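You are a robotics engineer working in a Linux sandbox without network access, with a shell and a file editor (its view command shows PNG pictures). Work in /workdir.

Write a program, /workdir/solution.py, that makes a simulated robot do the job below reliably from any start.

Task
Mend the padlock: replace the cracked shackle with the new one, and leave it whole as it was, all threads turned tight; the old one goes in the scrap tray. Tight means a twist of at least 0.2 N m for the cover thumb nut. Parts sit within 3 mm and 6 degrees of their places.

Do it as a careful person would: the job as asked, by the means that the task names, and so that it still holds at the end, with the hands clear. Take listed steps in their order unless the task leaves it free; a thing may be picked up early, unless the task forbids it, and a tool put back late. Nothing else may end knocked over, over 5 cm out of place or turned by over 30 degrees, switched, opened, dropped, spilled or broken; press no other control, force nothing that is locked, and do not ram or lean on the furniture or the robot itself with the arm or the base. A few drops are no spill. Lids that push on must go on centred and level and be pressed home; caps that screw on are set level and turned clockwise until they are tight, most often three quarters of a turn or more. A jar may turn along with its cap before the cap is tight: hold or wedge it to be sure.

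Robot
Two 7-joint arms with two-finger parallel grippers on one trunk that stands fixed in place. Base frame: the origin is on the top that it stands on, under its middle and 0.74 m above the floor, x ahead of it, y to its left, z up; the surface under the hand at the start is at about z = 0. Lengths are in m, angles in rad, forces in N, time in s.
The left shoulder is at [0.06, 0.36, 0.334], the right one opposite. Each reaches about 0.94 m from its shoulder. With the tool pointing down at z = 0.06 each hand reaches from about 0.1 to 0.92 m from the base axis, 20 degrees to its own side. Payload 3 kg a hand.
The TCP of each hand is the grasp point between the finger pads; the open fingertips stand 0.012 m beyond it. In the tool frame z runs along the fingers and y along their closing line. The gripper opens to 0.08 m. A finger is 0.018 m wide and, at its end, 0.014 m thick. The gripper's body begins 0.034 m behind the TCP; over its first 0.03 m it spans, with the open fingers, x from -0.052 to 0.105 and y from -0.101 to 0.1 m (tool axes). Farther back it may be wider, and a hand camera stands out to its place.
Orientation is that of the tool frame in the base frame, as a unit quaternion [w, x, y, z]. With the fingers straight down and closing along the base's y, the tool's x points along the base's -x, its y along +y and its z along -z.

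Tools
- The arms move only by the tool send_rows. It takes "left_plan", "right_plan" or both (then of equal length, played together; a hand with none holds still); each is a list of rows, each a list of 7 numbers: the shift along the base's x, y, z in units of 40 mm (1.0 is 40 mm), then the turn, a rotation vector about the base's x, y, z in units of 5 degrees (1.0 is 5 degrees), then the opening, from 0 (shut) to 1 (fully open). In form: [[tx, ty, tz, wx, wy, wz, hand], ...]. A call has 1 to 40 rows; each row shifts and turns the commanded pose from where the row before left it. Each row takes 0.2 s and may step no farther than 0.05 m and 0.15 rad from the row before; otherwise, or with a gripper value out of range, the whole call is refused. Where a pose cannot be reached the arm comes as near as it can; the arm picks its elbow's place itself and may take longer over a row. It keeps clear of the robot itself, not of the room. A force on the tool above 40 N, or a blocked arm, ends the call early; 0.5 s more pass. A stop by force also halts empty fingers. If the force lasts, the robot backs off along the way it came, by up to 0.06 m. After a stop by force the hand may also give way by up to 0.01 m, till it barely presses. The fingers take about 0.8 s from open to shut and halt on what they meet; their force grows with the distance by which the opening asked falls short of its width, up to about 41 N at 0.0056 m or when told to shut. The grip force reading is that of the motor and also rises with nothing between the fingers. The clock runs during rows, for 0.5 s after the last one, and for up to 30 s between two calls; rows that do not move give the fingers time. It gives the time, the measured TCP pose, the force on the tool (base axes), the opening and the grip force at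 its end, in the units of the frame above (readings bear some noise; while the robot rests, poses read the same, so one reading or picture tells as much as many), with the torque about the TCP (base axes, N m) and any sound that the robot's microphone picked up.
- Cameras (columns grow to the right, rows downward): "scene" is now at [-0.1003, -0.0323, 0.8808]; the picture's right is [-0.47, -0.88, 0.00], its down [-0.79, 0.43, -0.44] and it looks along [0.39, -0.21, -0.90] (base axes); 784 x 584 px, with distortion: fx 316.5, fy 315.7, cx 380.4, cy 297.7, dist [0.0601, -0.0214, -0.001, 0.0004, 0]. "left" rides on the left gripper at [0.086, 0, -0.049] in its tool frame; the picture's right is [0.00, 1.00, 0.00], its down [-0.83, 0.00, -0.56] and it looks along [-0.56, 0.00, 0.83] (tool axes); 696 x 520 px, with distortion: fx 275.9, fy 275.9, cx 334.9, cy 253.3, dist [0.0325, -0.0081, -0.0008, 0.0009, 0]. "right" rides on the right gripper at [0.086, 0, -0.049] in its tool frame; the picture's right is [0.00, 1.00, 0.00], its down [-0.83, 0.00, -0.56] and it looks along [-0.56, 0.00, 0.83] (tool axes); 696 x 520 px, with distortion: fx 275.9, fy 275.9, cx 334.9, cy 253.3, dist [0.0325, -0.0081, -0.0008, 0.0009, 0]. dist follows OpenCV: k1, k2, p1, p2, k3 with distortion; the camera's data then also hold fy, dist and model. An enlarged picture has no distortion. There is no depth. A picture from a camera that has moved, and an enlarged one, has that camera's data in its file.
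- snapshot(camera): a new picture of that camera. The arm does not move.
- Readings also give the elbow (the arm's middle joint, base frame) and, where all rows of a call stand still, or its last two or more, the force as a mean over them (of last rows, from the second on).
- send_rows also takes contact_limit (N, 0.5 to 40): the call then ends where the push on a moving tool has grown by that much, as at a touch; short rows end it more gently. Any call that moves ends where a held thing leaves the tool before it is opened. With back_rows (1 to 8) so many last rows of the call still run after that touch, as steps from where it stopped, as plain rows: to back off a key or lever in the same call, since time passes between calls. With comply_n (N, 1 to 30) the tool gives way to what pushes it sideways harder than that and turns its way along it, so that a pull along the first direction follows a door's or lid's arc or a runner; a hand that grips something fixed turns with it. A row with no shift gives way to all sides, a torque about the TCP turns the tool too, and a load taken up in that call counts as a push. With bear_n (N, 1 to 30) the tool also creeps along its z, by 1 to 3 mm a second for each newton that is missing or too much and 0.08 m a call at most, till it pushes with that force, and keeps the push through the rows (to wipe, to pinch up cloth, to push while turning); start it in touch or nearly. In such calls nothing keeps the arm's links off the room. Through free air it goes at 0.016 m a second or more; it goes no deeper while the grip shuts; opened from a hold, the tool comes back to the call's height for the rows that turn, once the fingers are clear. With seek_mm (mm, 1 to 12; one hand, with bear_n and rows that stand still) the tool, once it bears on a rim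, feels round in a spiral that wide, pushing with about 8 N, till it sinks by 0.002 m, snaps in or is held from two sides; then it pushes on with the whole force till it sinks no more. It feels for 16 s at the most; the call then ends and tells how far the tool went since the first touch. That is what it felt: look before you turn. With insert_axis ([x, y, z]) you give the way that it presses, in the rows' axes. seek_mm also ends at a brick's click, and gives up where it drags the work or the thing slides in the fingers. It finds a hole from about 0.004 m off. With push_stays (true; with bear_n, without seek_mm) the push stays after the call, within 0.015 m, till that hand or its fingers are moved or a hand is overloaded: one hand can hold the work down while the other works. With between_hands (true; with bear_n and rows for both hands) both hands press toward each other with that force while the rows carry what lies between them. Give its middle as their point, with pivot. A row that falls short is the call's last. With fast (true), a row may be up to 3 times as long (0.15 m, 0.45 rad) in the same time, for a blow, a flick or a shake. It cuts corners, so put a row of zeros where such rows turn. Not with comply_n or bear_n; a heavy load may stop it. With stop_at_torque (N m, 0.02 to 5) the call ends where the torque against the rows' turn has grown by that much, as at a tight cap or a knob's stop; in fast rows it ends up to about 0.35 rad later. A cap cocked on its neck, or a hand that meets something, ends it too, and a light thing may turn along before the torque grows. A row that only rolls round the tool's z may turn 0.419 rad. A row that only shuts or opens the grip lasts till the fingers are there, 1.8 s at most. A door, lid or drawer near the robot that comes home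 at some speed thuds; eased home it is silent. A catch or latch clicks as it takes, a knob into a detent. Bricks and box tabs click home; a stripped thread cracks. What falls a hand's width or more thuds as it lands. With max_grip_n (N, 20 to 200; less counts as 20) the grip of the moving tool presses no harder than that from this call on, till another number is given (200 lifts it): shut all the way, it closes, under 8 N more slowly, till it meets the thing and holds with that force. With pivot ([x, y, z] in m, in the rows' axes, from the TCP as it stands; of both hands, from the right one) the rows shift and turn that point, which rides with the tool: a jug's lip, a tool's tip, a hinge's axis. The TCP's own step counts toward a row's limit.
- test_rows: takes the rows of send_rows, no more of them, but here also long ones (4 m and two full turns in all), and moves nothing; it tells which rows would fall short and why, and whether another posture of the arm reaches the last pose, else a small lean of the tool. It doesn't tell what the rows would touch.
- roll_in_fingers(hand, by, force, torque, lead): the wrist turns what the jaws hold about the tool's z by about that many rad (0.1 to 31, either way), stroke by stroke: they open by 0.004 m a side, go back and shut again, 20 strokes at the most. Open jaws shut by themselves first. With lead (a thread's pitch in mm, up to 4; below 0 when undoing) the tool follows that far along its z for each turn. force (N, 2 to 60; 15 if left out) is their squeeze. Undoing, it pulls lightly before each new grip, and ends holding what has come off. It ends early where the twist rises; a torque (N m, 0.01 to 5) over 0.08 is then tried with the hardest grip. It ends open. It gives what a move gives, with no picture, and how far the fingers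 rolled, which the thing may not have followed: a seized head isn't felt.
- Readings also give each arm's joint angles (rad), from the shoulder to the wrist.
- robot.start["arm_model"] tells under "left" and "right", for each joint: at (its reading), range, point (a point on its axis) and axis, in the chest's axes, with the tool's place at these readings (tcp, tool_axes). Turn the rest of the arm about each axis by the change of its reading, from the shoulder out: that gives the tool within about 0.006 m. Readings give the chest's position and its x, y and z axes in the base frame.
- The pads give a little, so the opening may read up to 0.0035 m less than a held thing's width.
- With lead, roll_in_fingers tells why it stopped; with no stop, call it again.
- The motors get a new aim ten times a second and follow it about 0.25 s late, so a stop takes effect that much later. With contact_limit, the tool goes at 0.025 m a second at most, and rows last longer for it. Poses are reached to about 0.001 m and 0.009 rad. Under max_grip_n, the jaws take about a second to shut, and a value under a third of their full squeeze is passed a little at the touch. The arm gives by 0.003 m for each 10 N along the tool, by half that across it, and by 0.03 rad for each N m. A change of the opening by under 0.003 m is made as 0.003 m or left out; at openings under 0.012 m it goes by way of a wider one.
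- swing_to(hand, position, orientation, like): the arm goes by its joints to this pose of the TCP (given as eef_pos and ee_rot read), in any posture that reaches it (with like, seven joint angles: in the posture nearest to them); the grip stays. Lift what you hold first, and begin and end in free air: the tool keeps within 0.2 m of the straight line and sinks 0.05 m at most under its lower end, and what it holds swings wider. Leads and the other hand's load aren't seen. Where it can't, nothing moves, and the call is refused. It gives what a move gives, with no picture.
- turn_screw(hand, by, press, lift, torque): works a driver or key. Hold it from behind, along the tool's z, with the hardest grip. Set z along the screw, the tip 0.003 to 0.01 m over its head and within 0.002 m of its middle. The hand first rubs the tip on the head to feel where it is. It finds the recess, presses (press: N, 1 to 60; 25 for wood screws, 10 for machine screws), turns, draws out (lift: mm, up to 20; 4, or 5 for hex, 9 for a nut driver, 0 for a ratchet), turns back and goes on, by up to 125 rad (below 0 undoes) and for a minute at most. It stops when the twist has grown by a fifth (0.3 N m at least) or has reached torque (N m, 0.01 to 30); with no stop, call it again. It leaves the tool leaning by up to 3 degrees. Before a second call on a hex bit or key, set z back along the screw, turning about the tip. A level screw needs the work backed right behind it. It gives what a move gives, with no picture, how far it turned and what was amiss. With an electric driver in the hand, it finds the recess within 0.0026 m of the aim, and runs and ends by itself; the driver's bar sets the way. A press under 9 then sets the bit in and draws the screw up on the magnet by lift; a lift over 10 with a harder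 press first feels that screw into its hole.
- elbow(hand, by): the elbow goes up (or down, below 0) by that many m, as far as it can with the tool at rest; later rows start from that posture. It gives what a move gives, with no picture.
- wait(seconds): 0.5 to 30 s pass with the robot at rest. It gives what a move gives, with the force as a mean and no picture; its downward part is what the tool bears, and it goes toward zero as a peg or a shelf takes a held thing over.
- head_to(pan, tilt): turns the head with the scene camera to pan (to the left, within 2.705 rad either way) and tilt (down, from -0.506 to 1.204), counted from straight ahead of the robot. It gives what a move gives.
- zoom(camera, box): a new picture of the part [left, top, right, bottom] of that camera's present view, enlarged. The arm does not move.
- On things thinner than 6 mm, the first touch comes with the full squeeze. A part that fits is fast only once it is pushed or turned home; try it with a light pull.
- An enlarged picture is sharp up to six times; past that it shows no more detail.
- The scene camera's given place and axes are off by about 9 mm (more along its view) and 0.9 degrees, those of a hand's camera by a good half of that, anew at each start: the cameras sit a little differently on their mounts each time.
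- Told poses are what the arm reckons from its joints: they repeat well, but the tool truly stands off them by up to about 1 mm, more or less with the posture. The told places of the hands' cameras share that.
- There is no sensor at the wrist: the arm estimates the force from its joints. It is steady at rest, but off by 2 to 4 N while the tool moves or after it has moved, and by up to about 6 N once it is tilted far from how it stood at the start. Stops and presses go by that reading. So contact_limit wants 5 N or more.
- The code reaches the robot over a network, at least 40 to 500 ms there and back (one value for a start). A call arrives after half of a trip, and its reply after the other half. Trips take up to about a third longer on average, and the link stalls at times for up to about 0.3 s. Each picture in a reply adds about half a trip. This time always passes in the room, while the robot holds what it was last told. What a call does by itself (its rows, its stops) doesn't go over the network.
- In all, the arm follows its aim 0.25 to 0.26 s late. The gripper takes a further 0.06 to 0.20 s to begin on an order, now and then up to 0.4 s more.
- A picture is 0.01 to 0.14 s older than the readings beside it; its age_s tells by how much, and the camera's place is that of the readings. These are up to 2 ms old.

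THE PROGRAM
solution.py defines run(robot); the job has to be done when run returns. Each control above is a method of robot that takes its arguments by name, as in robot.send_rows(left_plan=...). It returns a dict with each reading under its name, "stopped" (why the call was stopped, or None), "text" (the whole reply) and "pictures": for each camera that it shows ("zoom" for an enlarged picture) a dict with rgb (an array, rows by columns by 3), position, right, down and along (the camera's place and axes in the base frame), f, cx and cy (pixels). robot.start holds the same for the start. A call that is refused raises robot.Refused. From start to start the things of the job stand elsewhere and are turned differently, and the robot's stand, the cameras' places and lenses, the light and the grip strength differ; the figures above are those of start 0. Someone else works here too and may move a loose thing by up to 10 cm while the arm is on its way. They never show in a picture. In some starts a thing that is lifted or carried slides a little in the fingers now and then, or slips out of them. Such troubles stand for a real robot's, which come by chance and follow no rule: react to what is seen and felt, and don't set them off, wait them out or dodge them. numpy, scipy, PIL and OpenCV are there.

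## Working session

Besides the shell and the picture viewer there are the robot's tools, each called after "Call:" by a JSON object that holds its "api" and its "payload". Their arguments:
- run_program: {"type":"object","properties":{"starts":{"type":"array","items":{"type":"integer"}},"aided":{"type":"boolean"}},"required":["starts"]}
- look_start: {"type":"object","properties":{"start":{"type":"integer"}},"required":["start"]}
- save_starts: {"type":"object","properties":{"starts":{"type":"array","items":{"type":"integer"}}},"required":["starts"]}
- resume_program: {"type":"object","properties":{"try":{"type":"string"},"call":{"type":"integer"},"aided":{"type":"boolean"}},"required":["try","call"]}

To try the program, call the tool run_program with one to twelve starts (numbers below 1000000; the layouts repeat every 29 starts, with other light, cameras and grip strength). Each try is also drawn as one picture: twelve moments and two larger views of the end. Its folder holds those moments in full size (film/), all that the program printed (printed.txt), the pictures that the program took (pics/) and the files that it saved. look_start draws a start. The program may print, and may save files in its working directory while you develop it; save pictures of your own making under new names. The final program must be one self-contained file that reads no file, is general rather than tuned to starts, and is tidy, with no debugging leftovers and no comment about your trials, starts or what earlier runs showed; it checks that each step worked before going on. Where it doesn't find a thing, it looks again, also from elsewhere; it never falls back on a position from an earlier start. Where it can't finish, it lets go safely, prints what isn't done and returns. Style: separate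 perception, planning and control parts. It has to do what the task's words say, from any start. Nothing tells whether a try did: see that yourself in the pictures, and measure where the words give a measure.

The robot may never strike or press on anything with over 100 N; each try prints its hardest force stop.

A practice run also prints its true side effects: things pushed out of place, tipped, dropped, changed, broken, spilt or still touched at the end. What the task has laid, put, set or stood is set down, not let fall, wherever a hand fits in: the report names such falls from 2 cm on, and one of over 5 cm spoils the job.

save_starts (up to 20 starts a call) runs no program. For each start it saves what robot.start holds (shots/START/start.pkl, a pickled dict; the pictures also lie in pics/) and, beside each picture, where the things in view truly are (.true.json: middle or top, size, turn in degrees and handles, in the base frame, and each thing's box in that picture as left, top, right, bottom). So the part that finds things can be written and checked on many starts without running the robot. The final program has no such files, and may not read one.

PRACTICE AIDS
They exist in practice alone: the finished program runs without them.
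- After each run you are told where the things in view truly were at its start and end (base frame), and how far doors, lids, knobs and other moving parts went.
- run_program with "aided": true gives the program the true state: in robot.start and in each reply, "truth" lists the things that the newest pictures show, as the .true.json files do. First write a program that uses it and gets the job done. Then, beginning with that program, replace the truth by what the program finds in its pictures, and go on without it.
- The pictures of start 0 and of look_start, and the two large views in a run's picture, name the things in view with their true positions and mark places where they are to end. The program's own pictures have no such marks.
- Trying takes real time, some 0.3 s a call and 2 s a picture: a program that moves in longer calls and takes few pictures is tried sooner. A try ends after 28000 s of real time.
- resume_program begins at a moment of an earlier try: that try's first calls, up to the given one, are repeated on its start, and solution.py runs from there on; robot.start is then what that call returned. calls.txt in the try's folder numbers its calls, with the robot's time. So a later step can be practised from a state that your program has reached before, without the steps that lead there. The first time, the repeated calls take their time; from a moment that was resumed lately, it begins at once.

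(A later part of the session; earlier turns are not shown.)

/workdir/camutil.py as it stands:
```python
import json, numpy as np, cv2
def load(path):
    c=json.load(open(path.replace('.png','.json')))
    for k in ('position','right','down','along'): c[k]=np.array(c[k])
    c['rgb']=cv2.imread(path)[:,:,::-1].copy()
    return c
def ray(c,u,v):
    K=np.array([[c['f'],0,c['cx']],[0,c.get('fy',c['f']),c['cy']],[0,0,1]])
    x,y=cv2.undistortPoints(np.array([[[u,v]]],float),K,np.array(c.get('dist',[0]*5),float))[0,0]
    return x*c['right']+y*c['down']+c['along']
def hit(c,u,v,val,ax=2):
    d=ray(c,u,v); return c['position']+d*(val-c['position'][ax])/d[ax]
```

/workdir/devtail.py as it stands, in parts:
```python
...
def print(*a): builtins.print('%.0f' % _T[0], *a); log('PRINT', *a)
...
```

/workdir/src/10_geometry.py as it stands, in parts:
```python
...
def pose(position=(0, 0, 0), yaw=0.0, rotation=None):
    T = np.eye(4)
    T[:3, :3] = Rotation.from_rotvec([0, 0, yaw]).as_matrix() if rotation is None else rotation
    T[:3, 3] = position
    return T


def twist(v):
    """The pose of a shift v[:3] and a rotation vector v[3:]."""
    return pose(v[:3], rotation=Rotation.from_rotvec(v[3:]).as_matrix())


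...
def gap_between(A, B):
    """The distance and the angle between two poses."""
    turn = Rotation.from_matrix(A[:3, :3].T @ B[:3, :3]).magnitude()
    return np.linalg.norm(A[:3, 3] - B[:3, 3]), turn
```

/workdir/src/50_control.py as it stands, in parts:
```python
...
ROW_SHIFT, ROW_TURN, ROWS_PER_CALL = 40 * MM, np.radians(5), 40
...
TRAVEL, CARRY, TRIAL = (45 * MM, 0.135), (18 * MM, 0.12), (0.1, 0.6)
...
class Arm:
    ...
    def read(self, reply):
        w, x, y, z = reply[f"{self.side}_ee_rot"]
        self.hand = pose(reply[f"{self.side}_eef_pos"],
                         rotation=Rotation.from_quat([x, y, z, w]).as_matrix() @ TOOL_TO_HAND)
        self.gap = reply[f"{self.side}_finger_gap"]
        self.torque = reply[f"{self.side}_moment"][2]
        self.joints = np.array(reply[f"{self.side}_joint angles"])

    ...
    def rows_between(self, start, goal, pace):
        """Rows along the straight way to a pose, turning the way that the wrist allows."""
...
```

```bash
cd /workdir && python3 /tmp/t4.py | grep -v tray | sed 's/np.float64//g; s/\[0\.[0-9]*, 0\.[0-9]*, 0\.0[0-9]*\]//; s/nut.*grips//' | tr '\n' ';'; python3 - <<'E'
import sys; sys.path.insert(0,'/workdir')
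from dev import *
exec(open('/workdir/src/50_control.py').read())
import pickle
d=pickle.load(open('/workdir/shots/0/start.pkl','rb'))
class R: start=d
a=Arm(R,'right')
A=pose((.2,0,.1),0.3)@twist([0,0,0,.01,0,0]); B=pose((.2,0.1,.05),3.6)@twist([0,0,0,.2,.3,0])
for S,G in ((A,B),(B,A),(A,A)):
    rows=np.array(a.rows_between(S,G,CARRY)); T=S.copy()
    for r in rows: T=pose(T[:3,3]+r[:3]*ROW_SHIFT,rotation=Rotation.from_rotvec(r[3:6]*ROW_TURN).as_matrix()@T[:3,:3])
    print(len(rows),gap_between(T,G),np.linalg.norm(rows[:,3:6],axis=1).max()*ROW_TURN)
E
```

```text
1.0 -1.0 [-264.42464126   27.5753618 ] [-29.76909483 262.23090823];0  0  17 [1.0, 1.4] 3.1;1  10  16 [1.4, 2.0] 3.3;2  0  19 [0.4, 1.4] 3.4;3  5  21 [0.0, 0.4] 3.2;4  0  28 [1.3, 1.4] 3.3;5  0  33 [0.0, 0.4] 3.3;6  11  4 [1.4, 1.8] 3.3;7  0  34 [0.0, 0.4] 3.1;8  1  34 [0.0, 0.4] 3.2;9  7  17 [0.0, 1.0] 3.4;10  10  10 [2.0, 2.1] 3.3;11  0  17 [1.4, 1.8] 3.3;12  10  12 [0.3, 0.7] 3.3;13  0  34 [0.0, 0.4] 3.1;14  0  28 [0.0, 0.4] 3.3;15  13  3 [1.4, 3.0] 3.3;16  0  11 [2.0, 2.0] 3.3;17  15  21 [0.0, 0.4] 3.3;18  0  29 [0.0, 0.4] 3.4;19  14  34 [0.0, 0.4] 3.1;20  0  16 [1.4, 1.8] 3.3;21  17  2 [(3.0), (3.0)] 3.2;22  8  22 [2.0, 2.0] 3.3;23  9  33 [(0.1), (0.5)] 3.4;24  11  4 [0.3, 0.7] 3.1;25  0  20 [0.0, 0.4] 3.1;26  0  34 [0.0, 0.4] 3.2;27  9  6 [2.4, 2.4] 3.4;28  7  22 [0.0, 0.4] 3.4;31 (np.float64(8.886119947416683e-17), 5.515105637920333e-16) 0.10716333927005295
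31 (np.float64(8.520035677327836e-17), 3.1694270553186855e-16) 0.10716333927005289
1 (np.float64(0.0), 0.0) 0.0
```

Call:
{"api": "run_program", "payload": {"starts": [6,21,1,7,8,9,11,12,17,22,23,25], "aided": true}}

```text
start 6: the program ran to its end; ended at 771 s after 549 calls; force stops 0; side effects: none; picture: runs/022_start6/film.png
truly, at the start (base frame, m): new shackle middle [0.159, 0.149, 0.02], turned -144.0 degrees; padlock cover middle [0.158, -0.03, 0.031], turned -90.0 degrees; cover thumb nut middle [0.147, -0.03, 0.042], turned -90.0 degrees; cracked shackle middle [0.183, -0.03, 0.021], turned -90.0 degrees; mend scrap top [0.178, -0.202, 0.015], turned -90.0 degrees; padlock leaflet middle [0.464, -0.009, 0.133], turned -74.0 degrees
truly, at the end (base frame, m): new shackle middle [0.183, -0.029, 0.021], turned -90.0 degrees; padlock cover middle [0.159, -0.03, 0.031], turned -91.0 degrees; cover thumb nut middle [0.147, -0.029, 0.041], turned -107.0 degrees; cracked shackle middle [0.177, -0.204, 0.02], turned 180.0 degrees; mend scrap top [0.178, -0.201, 0.015], turned -90.0 degrees
439 Trying again: the thumb nut slipped out of the fingers.
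736 The thumb nut is down and bore 0.36 N m.
770 The padlock is mended.

start 21: the program ran to its end; ended at 791 s after 594 calls; force stops 0; side effects: none; picture: runs/022_start21/film.png
truly, at the start (base frame, m): new shackle middle [0.277, 0.111, 0.014], turned 1.0 degrees; padlock cover middle [0.158, -0.03, 0.031], turned -90.0 degrees; cover thumb nut middle [0.147, -0.03, 0.042], turned -90.0 degrees; cracked shackle middle [0.183, -0.03, 0.021], turned -90.0 degrees; mend scrap top [0.178, -0.202, 0.015], turned -90.0 degrees; padlock leaflet middle [0.458, -0.009, 0.133], turned -81.0 degrees; scrap tray middle [0.178, -0.202, 0.023], turned -90.0 degrees
truly, at the end (base frame, m): new shackle middle [0.183, -0.03, 0.021], turned -90.0 degrees; padlock cover middle [0.157, -0.031, 0.031], turned -90.0 degrees; cover thumb nut middle [0.147, -0.031, 0.042], turned -7.0 degrees; cracked shackle middle [0.179, -0.204, 0.02], turned 180.0 degrees; mend scrap top [0.178, -0.202, 0.015], turned -90.0 degrees; padlock case middle [0.158, -0.031, 0.028], turned -90.0 degrees; padlock repair board middle [0.18, -0.03, 0.01], turned -90.0 degrees; scrap tray middle [0.178, -0.202, 0.023], turned -90.0 degrees; padlock leaflet middle [0.458, -0.009, 0.133], turned -81.0 degrees
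217 Trying again: the thumb nut slipped out of the fingers.
788 Stopping: the thumb nut is not tight.
790 Not done: screw the thumb nut on tight; see that the cracked shackle is still in the tray; take the hands away.

start 1: the program ran to its end; ended at 618 s after 464 calls; force stops 0; side effects: none; picture: runs/022_start1/film.png
truly, at the start (base frame, m): new shackle middle [0.14, 0.111, 0.02], turned 31.0 degrees; padlock cover middle [0.158, -0.03, 0.031], turned -90.0 degrees; cover thumb nut middle [0.147, -0.03, 0.042], turned -90.0 degrees; cracked shackle middle [0.183, -0.03, 0.021], turned -90.0 degrees; mend scrap top [0.178, -0.202, 0.015], turned -90.0 degrees; padlock leaflet middle [0.437, -0.081, 0.133], turned -86.0 degrees
truly, at the end (base frame, m): new shackle middle [0.183, -0.03, 0.021], turned -90.0 degrees; padlock cover middle [0.158, -0.03, 0.031], turned -92.0 degrees; cover thumb nut middle [0.147, -0.03, 0.041], turned -44.0 degrees; cracked shackle middle [0.178, -0.203, 0.02], turned 180.0 degrees; mend scrap top [0.178, -0.202, 0.015], turned -90.0 degrees
590 The thumb nut is down and bore 0.31 N m.
618 The padlock is mended.

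start 7: the program ran to its end; ended at 620 s after 470 calls; force stops 0; side effects: none; picture: runs/022_start7/film.png
truly, at the start (base frame, m): new shackle middle [0.177, 0.134, 0.024], turned 137.0 degrees; padlock cover middle [0.158, -0.03, 0.031], turned -90.0 degrees; cover thumb nut middle [0.147, -0.03, 0.042], turned -90.0 degrees; cracked shackle middle [0.183, -0.03, 0.021], turned -90.0 degrees; mend scrap top [0.178, -0.202, 0.015], turned -90.0 degrees; padlock leaflet middle [0.434, -0.053, 0.133], turned -94.0 degrees
truly, at the end (base frame, m): new shackle middle [0.183, -0.03, 0.021], turned -90.0 degrees; padlock cover middle [0.159, -0.03, 0.031], turned -91.0 degrees; cover thumb nut middle [0.147, -0.03, 0.041], turned -55.0 degrees; cracked shackle middle [0.177, -0.205, 0.02], turned 180.0 degrees; mend scrap top [0.178, -0.202, 0.015], turned -90.0 degrees
240 Trying again: the cover slipped out of the fingers.
587 The thumb nut is down and bore 0.26 N m.
620 The padlock is mended.

start 8: the program ran to its end; ended at 559 s after 429 calls; force stops 0; side effects: none; picture: runs/022_start8/film.png
truly, at the start (base frame, m): new shackle middle [0.185, 0.102, 0.024], turned -21.0 degrees; padlock cover middle [0.158, -0.03, 0.031], turned -90.0 degrees; cover thumb nut middle [0.147, -0.03, 0.042], turned -90.0 degrees; cracked shackle middle [0.183, -0.03, 0.021], turned -90.0 degrees; mend scrap top [0.178, -0.202, 0.015], turned -90.0 degrees; padlock leaflet middle [0.448, -0.106, 0.133], turned -83.0 degrees
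truly, at the end (base frame, m): new shackle middle [0.183, -0.03, 0.021], turned -90.0 degrees; padlock cover middle [0.158, -0.03, 0.031], turned -91.0 degrees; cover thumb nut middle [0.147, -0.03, 0.041], turned -131.0 degrees; cracked shackle middle [0.179, -0.205, 0.02], turned -179.0 degrees; mend scrap top [0.178, -0.202, 0.015], turned -90.0 degrees; padlock leaflet middle [0.448, -0.106, 0.133], turned -83.0 degrees
527 The thumb nut is down and bore 0.35 N m.
559 The padlock is mended.

start 9: the program ran to its end; ended at 673 s after 419 calls; force stops 0; side effects: none; picture: runs/022_start9/film.png
truly, at the start (base frame, m): new shackle middle [0.237, 0.155, 0.02], turned -105.0 degrees; padlock cover middle [0.158, -0.03, 0.031], turned -90.0 degrees; cover thumb nut middle [0.147, -0.03, 0.042], turned -90.0 degrees; cracked shackle middle [0.183, -0.03, 0.021], turned -90.0 degrees; mend scrap top [0.178, -0.202, 0.015], turned -90.0 degrees; padlock leaflet middle [0.458, 0.033, 0.133], turned -80.0 degrees
truly, at the end (base frame, m): new shackle middle [0.184, -0.03, 0.021], turned -90.0 degrees; padlock cover middle [0.158, -0.03, 0.031], turned -91.0 degrees; cover thumb nut middle [0.147, -0.03, 0.041], turned -63.0 degrees; cracked shackle middle [0.179, -0.203, 0.02], turned 180.0 degrees; mend scrap top [0.178, -0.202, 0.015], turned -90.0 degrees
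635 The thumb nut is down and bore 0.35 N m.
673 The padlock is mended.

start 11: the program ran to its end; ended at 960 s after 608 calls; force stops 0; side effects: none; picture: runs/022_start11/film.png
truly, at the start (base frame, m): new shackle middle [0.248, 0.159, 0.016], turned -80.0 degrees; padlock cover middle [0.158, -0.03, 0.031], turned -90.0 degrees; cover thumb nut middle [0.147, -0.03, 0.042], turned -90.0 degrees; cracked shackle middle [0.183, -0.03, 0.021], turned -90.0 degrees; mend scrap top [0.178, -0.202, 0.015], turned -90.0 degrees; padlock leaflet middle [0.396, -0.13, 0.133], turned -90.0 degrees
truly, at the end (base frame, m): new shackle middle [0.183, -0.03, 0.021], turned -91.0 degrees; padlock cover middle [0.159, -0.029, 0.031], turned -91.0 degrees; cover thumb nut middle [0.147, -0.029, 0.041], turned -17.0 degrees; cracked shackle middle [0.178, -0.204, 0.02], turned -180.0 degrees; mend scrap top [0.178, -0.202, 0.015], turned -90.0 degrees; padlock leaflet middle [0.396, -0.13, 0.133], turned -90.0 degrees
943 The thumb nut is down and bore 0.28 N m.
960 The padlock is mended.

start 12: the program ran to its end; ended at 1325 s after 983 calls; force stops 0; side effects: none; picture: runs/022_start12/film.png
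truly, at the start (base frame, m): new shackle middle [0.215, 0.114, 0.02], turned 150.0 degrees; padlock cover middle [0.158, -0.03, 0.031], turned -90.0 degrees; cover thumb nut middle [0.147, -0.03, 0.042], turned -90.0 degrees; cracked shackle middle [0.183, -0.03, 0.021], turned -90.0 degrees; mend scrap top [0.178, -0.202, 0.015], turned -90.0 degrees; padlock leaflet middle [0.436, -0.1, 0.133], turned -93.0 degrees
truly, at the end (base frame, m): new shackle middle [0.192, -0.031, 0.021], turned -91.0 degrees; padlock cover middle [0.163, -0.025, 0.055], turned -89.0 degrees; cover thumb nut middle [0.164, 0.06, 0.018], turned -74.0 degrees; padlock case middle [0.166, -0.03, 0.028], turned -91.0 degrees; padlock repair board middle [0.189, -0.03, 0.01], turned -91.0 degrees; padlock leaflet middle [0.436, -0.1, 0.133], turned -93.0 degrees
478 Trying again: the cover slipped out of the fingers.
1318 Trying again: the cover slipped out of the fingers.
1322 Stopping: the right arm fell short of its goal.
1325 Not done: put the cover on; screw the thumb nut on tight; see that the cracked shackle is still in the tray; take the hands away.

start 17: the program ran to its end; ended at 607 s after 458 calls; force stops 0; side effects: none; picture: runs/022_start17/film.png
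truly, at the start (base frame, m): new shackle middle [0.226, 0.178, 0.022], turned 161.0 degrees; padlock cover middle [0.158, -0.03, 0.031], turned -90.0 degrees; cover thumb nut middle [0.147, -0.03, 0.042], turned -90.0 degrees; cracked shackle middle [0.183, -0.03, 0.021], turned -90.0 degrees; mend scrap top [0.178, -0.202, 0.015], turned -90.0 degrees; padlock leaflet middle [0.434, -0.08, 0.133], turned -81.0 degrees
truly, at the end (base frame, m): new shackle middle [0.183, -0.03, 0.021], turned -90.0 degrees; padlock cover middle [0.158, -0.031, 0.031], turned -92.0 degrees; cover thumb nut middle [0.147, -0.03, 0.041], turned -114.0 degrees; cracked shackle middle [0.177, -0.205, 0.02], turned 180.0 degrees; mend scrap top [0.178, -0.202, 0.015], turned -90.0 degrees
576 The thumb nut is down and bore 0.39 N m.
607 The padlock is mended.

start 22: the program ran to its end; ended at 648 s after 518 calls; force stops 0; side effects: none; picture: runs/022_start22/film.png
truly, at the start (base frame, m): new shackle middle [0.149, 0.188, 0.019], turned 108.0 degrees; padlock cover middle [0.158, -0.03, 0.031], turned -90.0 degrees; cover thumb nut middle [0.147, -0.03, 0.042], turned -90.0 degrees; cracked shackle middle [0.183, -0.03, 0.021], turned -90.0 degrees; mend scrap top [0.178, -0.202, 0.015], turned -90.0 degrees; padlock leaflet middle [0.443, -0.082, 0.133], turned -99.0 degrees
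truly, at the end (base frame, m): new shackle middle [0.184, -0.03, 0.021], turned -89.0 degrees; padlock cover middle [0.159, -0.031, 0.031], turned -91.0 degrees; cover thumb nut middle [0.147, -0.03, 0.041], turned 58.0 degrees; cracked shackle middle [0.179, -0.204, 0.02], turned 179.0 degrees; mend scrap top [0.178, -0.202, 0.015], turned -90.0 degrees
620 The thumb nut is down and bore 0.27 N m.
648 The padlock is mended.

start 23: the program ran to its end; ended at 801 s after 505 calls; force stops 0; side effects: none; picture: runs/022_start23/film.png
truly, at the start (base frame, m): new shackle middle [0.166, 0.119, 0.022], turned -41.0 degrees; padlock cover middle [0.158, -0.03, 0.031], turned -90.0 degrees; cover thumb nut middle [0.147, -0.03, 0.042], turned -90.0 degrees; cracked shackle middle [0.183, -0.03, 0.021], turned -90.0 degrees; mend scrap top [0.178, -0.202, 0.015], turned -90.0 degrees; padlock leaflet middle [0.443, -0.008, 0.133], turned -83.0 degrees
truly, at the end (base frame, m): new shackle middle [0.183, -0.03, 0.021], turned -90.0 degrees; padlock cover middle [0.159, -0.03, 0.031], turned -91.0 degrees; cover thumb nut middle [0.147, -0.03, 0.041], turned -93.0 degrees; cracked shackle middle [0.179, -0.204, 0.02], turned -180.0 degrees; mend scrap top [0.178, -0.202, 0.015], turned -90.0 degrees
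371 Trying again: there is no room for the fingers at the new shackle.
763 The thumb nut is down and bore 0.28 N m.
801 The padlock is mended.

start 25: the program ran to its end; ended at 298 s after 304 calls; force stops 0; side effects: none; picture: runs/022_start25/film.png
truly, at the start (base frame, m): new shackle middle [0.212, 0.194, 0.016], turned -37.0 degrees; padlock cover middle [0.158, -0.03, 0.031], turned -90.0 degrees; cover thumb nut middle [0.147, -0.03, 0.042], turned -90.0 degrees; cracked shackle middle [0.183, -0.03, 0.021], turned -90.0 degrees; mend scrap top [0.178, -0.202, 0.015], turned -90.0 degrees; padlock leaflet middle [0.409, -0.021, 0.133], turned -92.0 degrees
truly, at the end (base frame, m): padlock cover middle [0.129, 0.065, 0.015], turned -120.0 degrees; cover thumb nut middle [0.257, -0.071, 0.018], turned -154.0 degrees; cracked shackle middle [0.197, -0.029, 0.021], turned -88.0 degrees; mend scrap top [0.193, -0.202, 0.015], turned -90.0 degrees; padlock case middle [0.172, -0.03, 0.028], turned -90.0 degrees; padlock repair board middle [0.194, -0.03, 0.01], turned -90.0 degrees; padlock leaflet middle [0.409, -0.021, 0.133], turned -92.0 degrees; scrap tray middle [0.193, -0.202, 0.023], turned -90.0 degrees
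248 Trying again: the cover slipped out of the fingers.
296 Stopping: the left arm does not get out of the way.
298 The hand could not be drawn back: the left arm fell short of its goal.
298 Not done: take the cover off; put the cracked shackle in the scrap tray; put the new shackle in; put the cover on; screw the thumb nut on tight; see that the cracked shackle is still in the tray; take the hands away.
```

```bash
cd /workdir; awk '$1>243' runs/022_start25/log.txt | grep -v "follow_part\|fit_leaning\|recognise" | cut -c1-200 | head -90
```

```text
 243.9    . 169 l 12 {'contact_limit': 6} (158.6 -29.9 40.6) yaw -88.7 tilt 0.2 F [0.5, 0.7, 1.4] Mz 0.04 gap 0.0701 0.0 q7 -22  
 243.9 sink True goal (158.0 -30.1 41.0) yaw -88.8 off [ 0.6  0.2 -0.4]
 245.8    . 170 l 2  (158.5 -29.9 40.5) yaw -88.7 tilt 0.2 F [0.6, 0.7, 0.9] Mz 0.07 gap 0.0558 41.0 q7 -22  
 245.8    # 171 zoom {'camera': 'left', 'box': [153, 209, 526, 488]}
 245.8       TRUTH padlock cover [0.159, -0.03, 0.031] -89.0 0
 245.8 review_load IN HAND True seen (0.8 0.2 -5.6) yaw 90.0 tilt 0.6 | held (0.2 0.0 -5.5) yaw 90.0 tilt 0.0
 248.2    . 172 l 5 {'contact_limit': 12} (160.4 -29.9 49.0) yaw -88.7 tilt 0.0 F [0.8, 0.8, -0.6] Mz 0.08 gap 0.005 40.6 q7 -22 stopped in row 5 (left hand): the held thing left the tool; the command
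 248.2 PRINT Trying again: the cover slipped out of the fingers.
 249.1    . 173 l 1  (160.3 -30.0 49.0) yaw -88.7 tilt 0.0 F [0.5, 0.5, -0.6] Mz 0.04 gap 0.0152 0.0 q7 -22  
 250.1    . 174 l 2  (160.7 -29.4 89.9) yaw -88.7 tilt 0.0 F [0.5, -0.2, 1.2] Mz -0.07 gap 0.0152 0.1 q7 -17  
 251.8    . 176 l 5  (161.2 -75.6 117.9) yaw -88.5 tilt 0.1 F [-0.1, 0.6, 0.5] Mz 0.04 gap 0.08 0.1 q7 -14  
 251.8    # 177 zoom {'camera': 'left', 'box': [136, 0, 543, 304]}
 251.8       TRUTH new shackle [0.224, 0.194, 0.016] -37.0 0
 251.8       TRUTH padlock cover [0.172, -0.03, 0.031] -89.0 0
 251.8       TRUTH cover thumb nut [0.257, -0.071, 0.018] -154.0 0
 251.8       TRUTH cracked shackle [0.197, -0.029, 0.021] -88.0 0
 251.8       TRUTH padlock case [0.172, -0.03, 0.028] -90.0 0
 251.8       TRUTH padlock repair board [0.194, -0.03, 0.01] -90.0 0
 251.8       TRUTH scrap tray [0.193, -0.202, 0.023] -90.0 0
 251.8 examine cover 1 views None
 251.8    # 178 zoom {'camera': 'left', 'box': [0, 0, 692, 517]}
 251.8 search_part cover ['0.89 (173.4 -32.1 23.0) yaw 0.0', '0.63 (178.4 -43.1 23.0) yaw 95.0', '0.62 (178.4 -21.1 23.0) yaw -90.0']
 251.8 locate === cover (171.4 -29.5 34.0) yaw 1.1 tilt 0.0 sup 0.95 flat
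 251.8 plan_grips cover ['[ 0. 16.  0.] w56 1.33 (171.1 -13.5 40.0) yaw -88.9', '[  0. -16.   0.] w56 1.33 (171.7 -45.5 40.0) yaw -88.9', '[ 0. 20.  0.] w56 1.67 (171.0 -9.5 40.0) yaw -88.9']
 253.9    . 180 l 3  (171.0 -13.7 85.4) yaw -88.7 tilt 0.2 F [0.0, -0.3, 1.0] Mz 0.0 gap 0.0701 0.1 q7 -19  
 253.9    # 181 zoom {'camera': 'left', 'box': [213, 198, 460, 382]}
 253.9 examine cover 2 views (171.4 -29.5 35.0) yaw 1.1 tilt 0.0 sup 0.94 flat
 255.2    . 182 l 1  (171.1 -13.4 85.3) yaw -89.0 tilt 0.2 F [0.3, 0.6, 2.0] Mz 0.05 gap 0.0701 0.0 q7 -19  
 256.0    . 183 l 1  (170.8 -13.8 86.5) yaw -89.0 tilt 0.1 F [-0.2, 0.1, 0.5] Mz -0.02 gap 0.0701 0.1 q7 -19  
 256.8    . 184 l 1  (171.7 -12.7 86.4) yaw -89.0 tilt 0.2 F [1.2, 1.0, 0.7] Mz 0.04 gap 0.0701 0.1 q7 -19  
 259.2    . 185 l 9 {'contact_limit': 6} (170.5 -13.9 52.5) yaw -88.7 tilt 0.3 F [0.7, 0.1, 0.8] Mz 0.13 gap 0.0701 0.0 q7 -24  
 262.1    . 186 l 12 {'contact_limit': 6} (171.9 -14.0 40.7) yaw -88.7 tilt 0.2 F [-0.5, -0.5, 0.4] Mz 0.13 gap 0.0701 0.1 q7 -25  
 262.1 sink True goal (171.1 -13.5 41.0) yaw -88.9 off [ 0.8 -0.5 -0.3]
 263.5    . 187 l 2  (171.6 -14.0 40.5) yaw -88.7 tilt 0.5 F [0.9, -0.8, -0.2] Mz 0.06 gap 0.0558 40.7 q7 -26  
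 263.5    # 188 zoom {'camera': 'left', 'box': [173, 258, 506, 507]}
 263.5 review_load IN HAND True seen (16.5 0.1 -5.2) yaw 89.7 tilt 0.3 | held (16.5 0.1 -5.2) yaw 89.7 tilt 0.3
 265.3    . 189 l 5 {'contact_limit': 12} (171.6 -13.8 49.2) yaw -88.7 tilt 0.6 F [-0.3, -0.2, -1.7] Mz -0.05 gap 0.0558 41.0 q7 -25  
 265.3    # 190 zoom {'camera': 'left', 'box': [174, 262, 505, 509]}
 265.3       TRUTH padlock cover [0.172, -0.03, 0.04] -89.0 0
 265.3 review_load IN HAND True seen (16.5 0.1 -5.2) yaw 89.7 tilt 0.3 | held (16.5 0.1 -5.2) yaw 89.7 tilt 0.3
 265.3 plan_places 23 ['(223.7 59.7 19.0) yaw 30.3', '(241.5 53.8 19.0) yaw 60.3', '(128.8 65.1 19.0) yaw -29.7']
 269.9    . 192 l 12  (215.3 73.7 42.5) yaw -59.5 tilt 0.5 F [1.4, 0.4, -1.0] Mz 0.21 gap 0.0558 41.2 q7 -19  
 269.9    # 193 zoom {'camera': 'left', 'box': [173, 262, 505, 510]}
 269.9       TRUTH padlock cover [0.224, 0.06, 0.033] -60.0 1
 269.9 review_load IN HAND True seen (16.5 0.1 -5.2) yaw 89.7 tilt 0.3 | held (16.5 0.1 -5.2) yaw 89.7 tilt 0.3
 271.8    . 194 l 4 {'contact_limit': 6} (215.6 73.3 32.2) yaw -59.2 tilt 0.4 F [1.1, 0.4, -1.5] Mz 0.04 gap 0.0558 40.8 q7 -21 stopped in row 4 (left hand): the force on the tool changed by as much a
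 272.8    . 195 l 11 {'contact_limit': 6} (215.4 73.4 32.1) yaw -59.1 tilt 0.3 F [-0.4, -0.8, -1.5] Mz 0.03 gap 0.0558 41.0 q7 -21 stopped in row 2 (left hand): the force on the tool changed by as muc
 272.8 sink False goal (215.2 73.9 21.4) yaw -59.4 off [ 0.2 -0.5 10.7]
 274.2    . 196 l 4  (215.5 73.7 77.4) yaw -59.2 tilt 0.5 F [0.0, 1.4, -1.3] Mz -0.05 gap 0.0558 40.5 q7 -2  
 276.9    . 198 l 10  (137.2 79.9 42.1) yaw -119.3 tilt 0.5 F [1.1, 0.0, -1.7] Mz 0.02 gap 0.0558 41.1 q7 -54  
 276.9    # 199 zoom {'camera': 'left', 'box': [173, 262, 504, 510]}
 276.9       TRUTH padlock cover [0.13, 0.066, 0.033] -120.0 1
 276.9 review_load IN HAND True seen (16.5 0.1 -5.2) yaw 89.7 tilt 0.3 | held (16.5 0.1 -5.2) yaw 89.7 tilt 0.3
 277.9    . 200 l 1  (137.3 80.0 41.4) yaw -119.3 tilt 0.3 F [1.3, 0.4, -1.3] Mz 0.03 gap 0.0558 41.3 q7 -54  
 278.6    . 201 l 1  (136.5 78.9 42.7) yaw -119.3 tilt 0.3 F [1.0, 0.5, -1.2] Mz 0.08 gap 0.0558 41.4 q7 -54  
 279.4    . 202 l 1  (136.7 80.3 41.7) yaw -119.7 tilt 0.2 F [1.0, 0.3, -1.7] Mz 0.03 gap 0.0558 40.9 q7 -55  
 280.6    . 203 l 3 {'contact_limit': 6} (137.6 79.2 30.3) yaw -119.3 tilt 0.1 F [0.6, 0.7, 0.7] Mz 0.01 gap 0.0558 41.0 q7 -54  
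 283.2    . 204 l 9 {'contact_limit': 6} (136.7 79.3 24.4) yaw -119.3 tilt 0.5 F [0.4, -0.2, -0.3] Mz 0.01 gap 0.0558 40.7 q7 -54 stopped in row 9 (left hand): the force on the tool changed by as much
 283.2 sink True goal (136.9 79.6 21.4) yaw -119.4 off [-0.2 -0.3  3. ]
 284.1    . 205 l 1  (136.7 79.2 24.5) yaw -119.3 tilt 0.5 F [-0.1, 0.1, 1.5] Mz 0.02 gap 0.0667 0.0 q7 -54  
 285.8    . 206 l 3  (137.4 77.4 68.8) yaw -119.3 tilt 0.3 F [1.6, 1.4, 0.9] Mz -0.17 gap 0.0667 0.1 q7 -44  
 285.8    ? 207 left hand would fall short: row 1 (row 1: joint 4 at its end (1 is at the shoulder); short by 0.017 m and 0.0 rad; another posture of the arm reaches 
 285.8    ? 208 left hand would fall short: row 1 (row 1: joint 4 at its end (1 is at the shoulder); short by 0.017 m and 0.0 rad; another posture of the arm reaches 
 285.8    ? 209 left hand would fall short: row 1 (row 1: joint 4 at its end (1 is at the shoulder); short by 0.017 m and 0.0 rad; another posture of the arm reaches 
 285.8    ? 210 left hand would fall short: row 1 (row 1: joint 4 at its end (1 is at the shoulder); short by 0.017 m and 0.0 rad; another posture of the arm reaches 
 285.8    ? 211 left hand would fall short: row 1 (row 1: joint 4 at its end (1 is at the shoulder); short by 0.017 m and 0.0 rad; another posture of the arm reaches 
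 285.8    ? 212 left hand would fall short: row 1 (row 1: joint 4 at its end (1 is at the shoulder); short by 0.017 m and 0.0 rad; another posture of the arm reaches 
 285.8    ? 213 left hand would fall short: row 1 (row 1: joint 4 at its end (1 is at the shoulder); short by 0.017 m and 0.0 rad; another posture of the arm reaches 
 285.8    ? 214 left hand would fall short: row 1 (row 1: joint 4 at its end (1 is at the shoulder); short by 0.017 m and 0.0 rad; another posture of the arm reaches 
 285.8    ? 215 left hand would fall short: row 1 (row 1: joint 4 at its end (1 is at the shoulder); short by 0.017 m and 0.0 rad; another posture of the arm reaches 
 285.8    ? 216 left hand would fall short: row 1 (row 1: joint 4 at its end (1 is at the shoulder); short by 0.017 m and 0.0 rad; another posture of the arm reaches 
 285.8    ? 217 left hand would fall short: row 1 (row 1: joint 4 at its end (1 is at the shoulder); short by 0.017 m and 0.0 rad; another posture of the arm reaches 
 285.8    ? 218 left hand would fall short: row 1 (row 1: joint 4 at its end (1 is at the shoulder); short by 0.017 m and 0.0 rad; another posture of the arm reaches 
 285.8    ? 219 left hand would fall short: row 1 (row 1: joint 4 at its end (1 is at the shoulder); short by 0.017 m and 0.0 rad; another posture of the arm reaches 
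 285.8    ? 220 left hand would fall short: row 1 (row 1: joint 4 at its end (1 is at the shoulder); short by 0.017 m and 0.0 rad; another posture of the arm reaches 
 285.8    ? 221 left hand would fall short: row 1 (row 1: joint 4 at its end (1 is at the shoulder); short by 0.017 m and 0.0 rad; another posture of the arm reaches 
 285.8    ? 222 left hand would fall short: row 1 (row 1: joint 4 at its end (1 is at the shoulder); short by 0.017 m and 0.0 rad; another posture of the arm reaches 
 285.8    ? 223 left hand would fall short: row 1 (row 1: joint 4 at its end (1 is at the shoulder); short by 0.017 m and 0.0 rad; another posture of the arm reaches 
 285.8    ? 224 left hand would fall short: row 1 (row 1: joint 4 at its end (1 is at the shoulder); short by 0.017 m and 0.0 rad; another posture of the arm reaches 
 285.8    ? 225 left hand would fall short: row 1 (row 1: joint 4 at its end (1 is at the shoulder); short by 0.017 m and 0.0 rad; another posture of the arm reaches 
 285.8    ? 226 left hand would fall short: row 1 (row 1: joint 4 at its end (1 is at the shoulder); short by 0.017 m and 0.0 rad; another posture of the arm reaches 
 285.8    ? 227 left hand would fall short: row 1 (row 1: joint 4 at its end (1 is at the shoulder); short by 0.017 m and 0.0 rad; another posture of the arm reaches 
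 285.8    ? 228 left hand would fall short: row 1 (row 1: joint 4 at its end (1 is at the shoulder); short by 0.017 m and 0.0 rad; another posture of the arm reaches 
 285.8    ? 229 left hand would fall short: row 1 (row 1: joint 4 at its end (1 is at the shoulder); short by 0.017 m and 0.0 rad; another posture of the arm reaches 
 285.8    ? 230 left hand would fall short: row 1 (row 1: joint 4 at its end (1 is at the shoulder); short by 0.017 m and 0.0 rad; another posture of the arm reaches 
 285.8    ? 231 left hand would fall short: row 1 (row 1: joint 4 at its end (1 is at the shoulder); short by 0.017 m and 0.0 rad; another posture of the arm reaches 
 285.8    ? 232 left hand would fall short: row 1 (row 1: joint 4 at its end (1 is at the shoulder); short by 0.017 m and 0.0 rad; another posture of the arm reaches 
 285.8    ? 233 left hand would fall short: row 1 (row 1: joint 4 at its end (1 is at the shoulder); short by 0.017 m and 0.0 rad; another posture of the arm reaches 
 285.8    ? 234 left hand would fall short: row 1 (row 1: joint 4 at its end (1 is at the shoulder); short by 0.017 m and 0.0 rad; another posture of the arm reaches 
 285.8    ? 235 left hand would fall short: row 1 (row 1: joint 4 at its end (1 is at the shoulder); short by 0.017 m and 0.0 rad; another posture of the arm reaches 
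```

```bash
cd /workdir; wc -l src/*.py devtail.py; cat src/00_head.py src/10_geometry.py
```

```text
   22 src/00_head.py
   66 src/10_geometry.py
  650 src/20_perception.py
  144 src/30_finding.py
  400 src/40_planning.py
  193 src/50_control.py
  622 src/60_job.py
   68 devtail.py
 2165 total
"""Mend a padlock: replace its cracked shackle with the new one.

The thumb nut is unscrewed and the cover lifted off, both are laid on the repair board, the old
shackle goes into the scrap tray, the new one into the case, and cover and nut go back on.

The parts of this file, in order:
  geometry     poses and their arithmetic
  perception   models of the parts, a search for them in pictures and a fit to their edges
  planning     where to grip a part and where to lay it down, clear of everything else
  control      the motions of an arm
  the job      the steps, each checked before the next
"""

from contextlib import suppress
from dataclasses import dataclass, replace

import cv2
import numpy as np
from scipy.ndimage import binary_fill_holes
from scipy.optimize import least_squares
from scipy.spatial.transform import Rotation

# ---------------------------------------------------------------------------------------------
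# Geometry: poses are 4 x 4 matrices, lengths are in metres, angles in radians
# ---------------------------------------------------------------------------------------------

MM = 0.001
UP = np.array([0.0, 0.0, 1.0])


def pose(position=(0, 0, 0), yaw=0.0, rotation=None):
    T = np.eye(4)
    T[:3, :3] = Rotation.from_rotvec([0, 0, yaw]).as_matrix() if rotation is None else rotation
    T[:3, 3] = position
    return T


def twist(v):
    """The pose of a shift v[:3] and a rotation vector v[3:]."""
    return pose(v[:3], rotation=Rotation.from_rotvec(v[3:]).as_matrix())


def inverse(T):
    return pose(-T[:3, :3].T @ T[:3, 3], rotation=T[:3, :3].T)


def apply(T, points):
    return np.asarray(points, float) @ T[:3, :3].T + T[:3, 3]


def shifted(T, shift):
    return pose(T[:3, 3] + shift, rotation=T[:3, :3])


def at_height(T, z):
    return shifted(T, (z - T[2, 3]) * UP)


def yaw_of(T):
    return np.arctan2(T[1, 0], T[0, 0])


def tilt_of(T):
    """The angle between the pose's z axis and the vertical, whichever side is up."""
    return np.arccos(min(1.0, abs(T[2, 2])))


def levelled(T):
    return pose(T[:3, 3], yaw_of(T))


def lean_of(T):
    """The rotation vector that takes the levelled pose to this one."""
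    return Rotation.from_matrix(T[:3, :3] @ levelled(T)[:3, :3].T).as_rotvec()


def wrapped(angle):
    return (angle + np.pi) % (2 * np.pi) - np.pi


def unit(v):
    return v / np.maximum(np.linalg.norm(v, axis=-1, keepdims=True), 1e-12)


def gap_between(A, B):
    """The distance and the angle between two poses."""
    turn = Rotation.from_matrix(A[:3, :3].T @ B[:3, :3]).magnitude()
    return np.linalg.norm(A[:3, 3] - B[:3, 3]), turn
```

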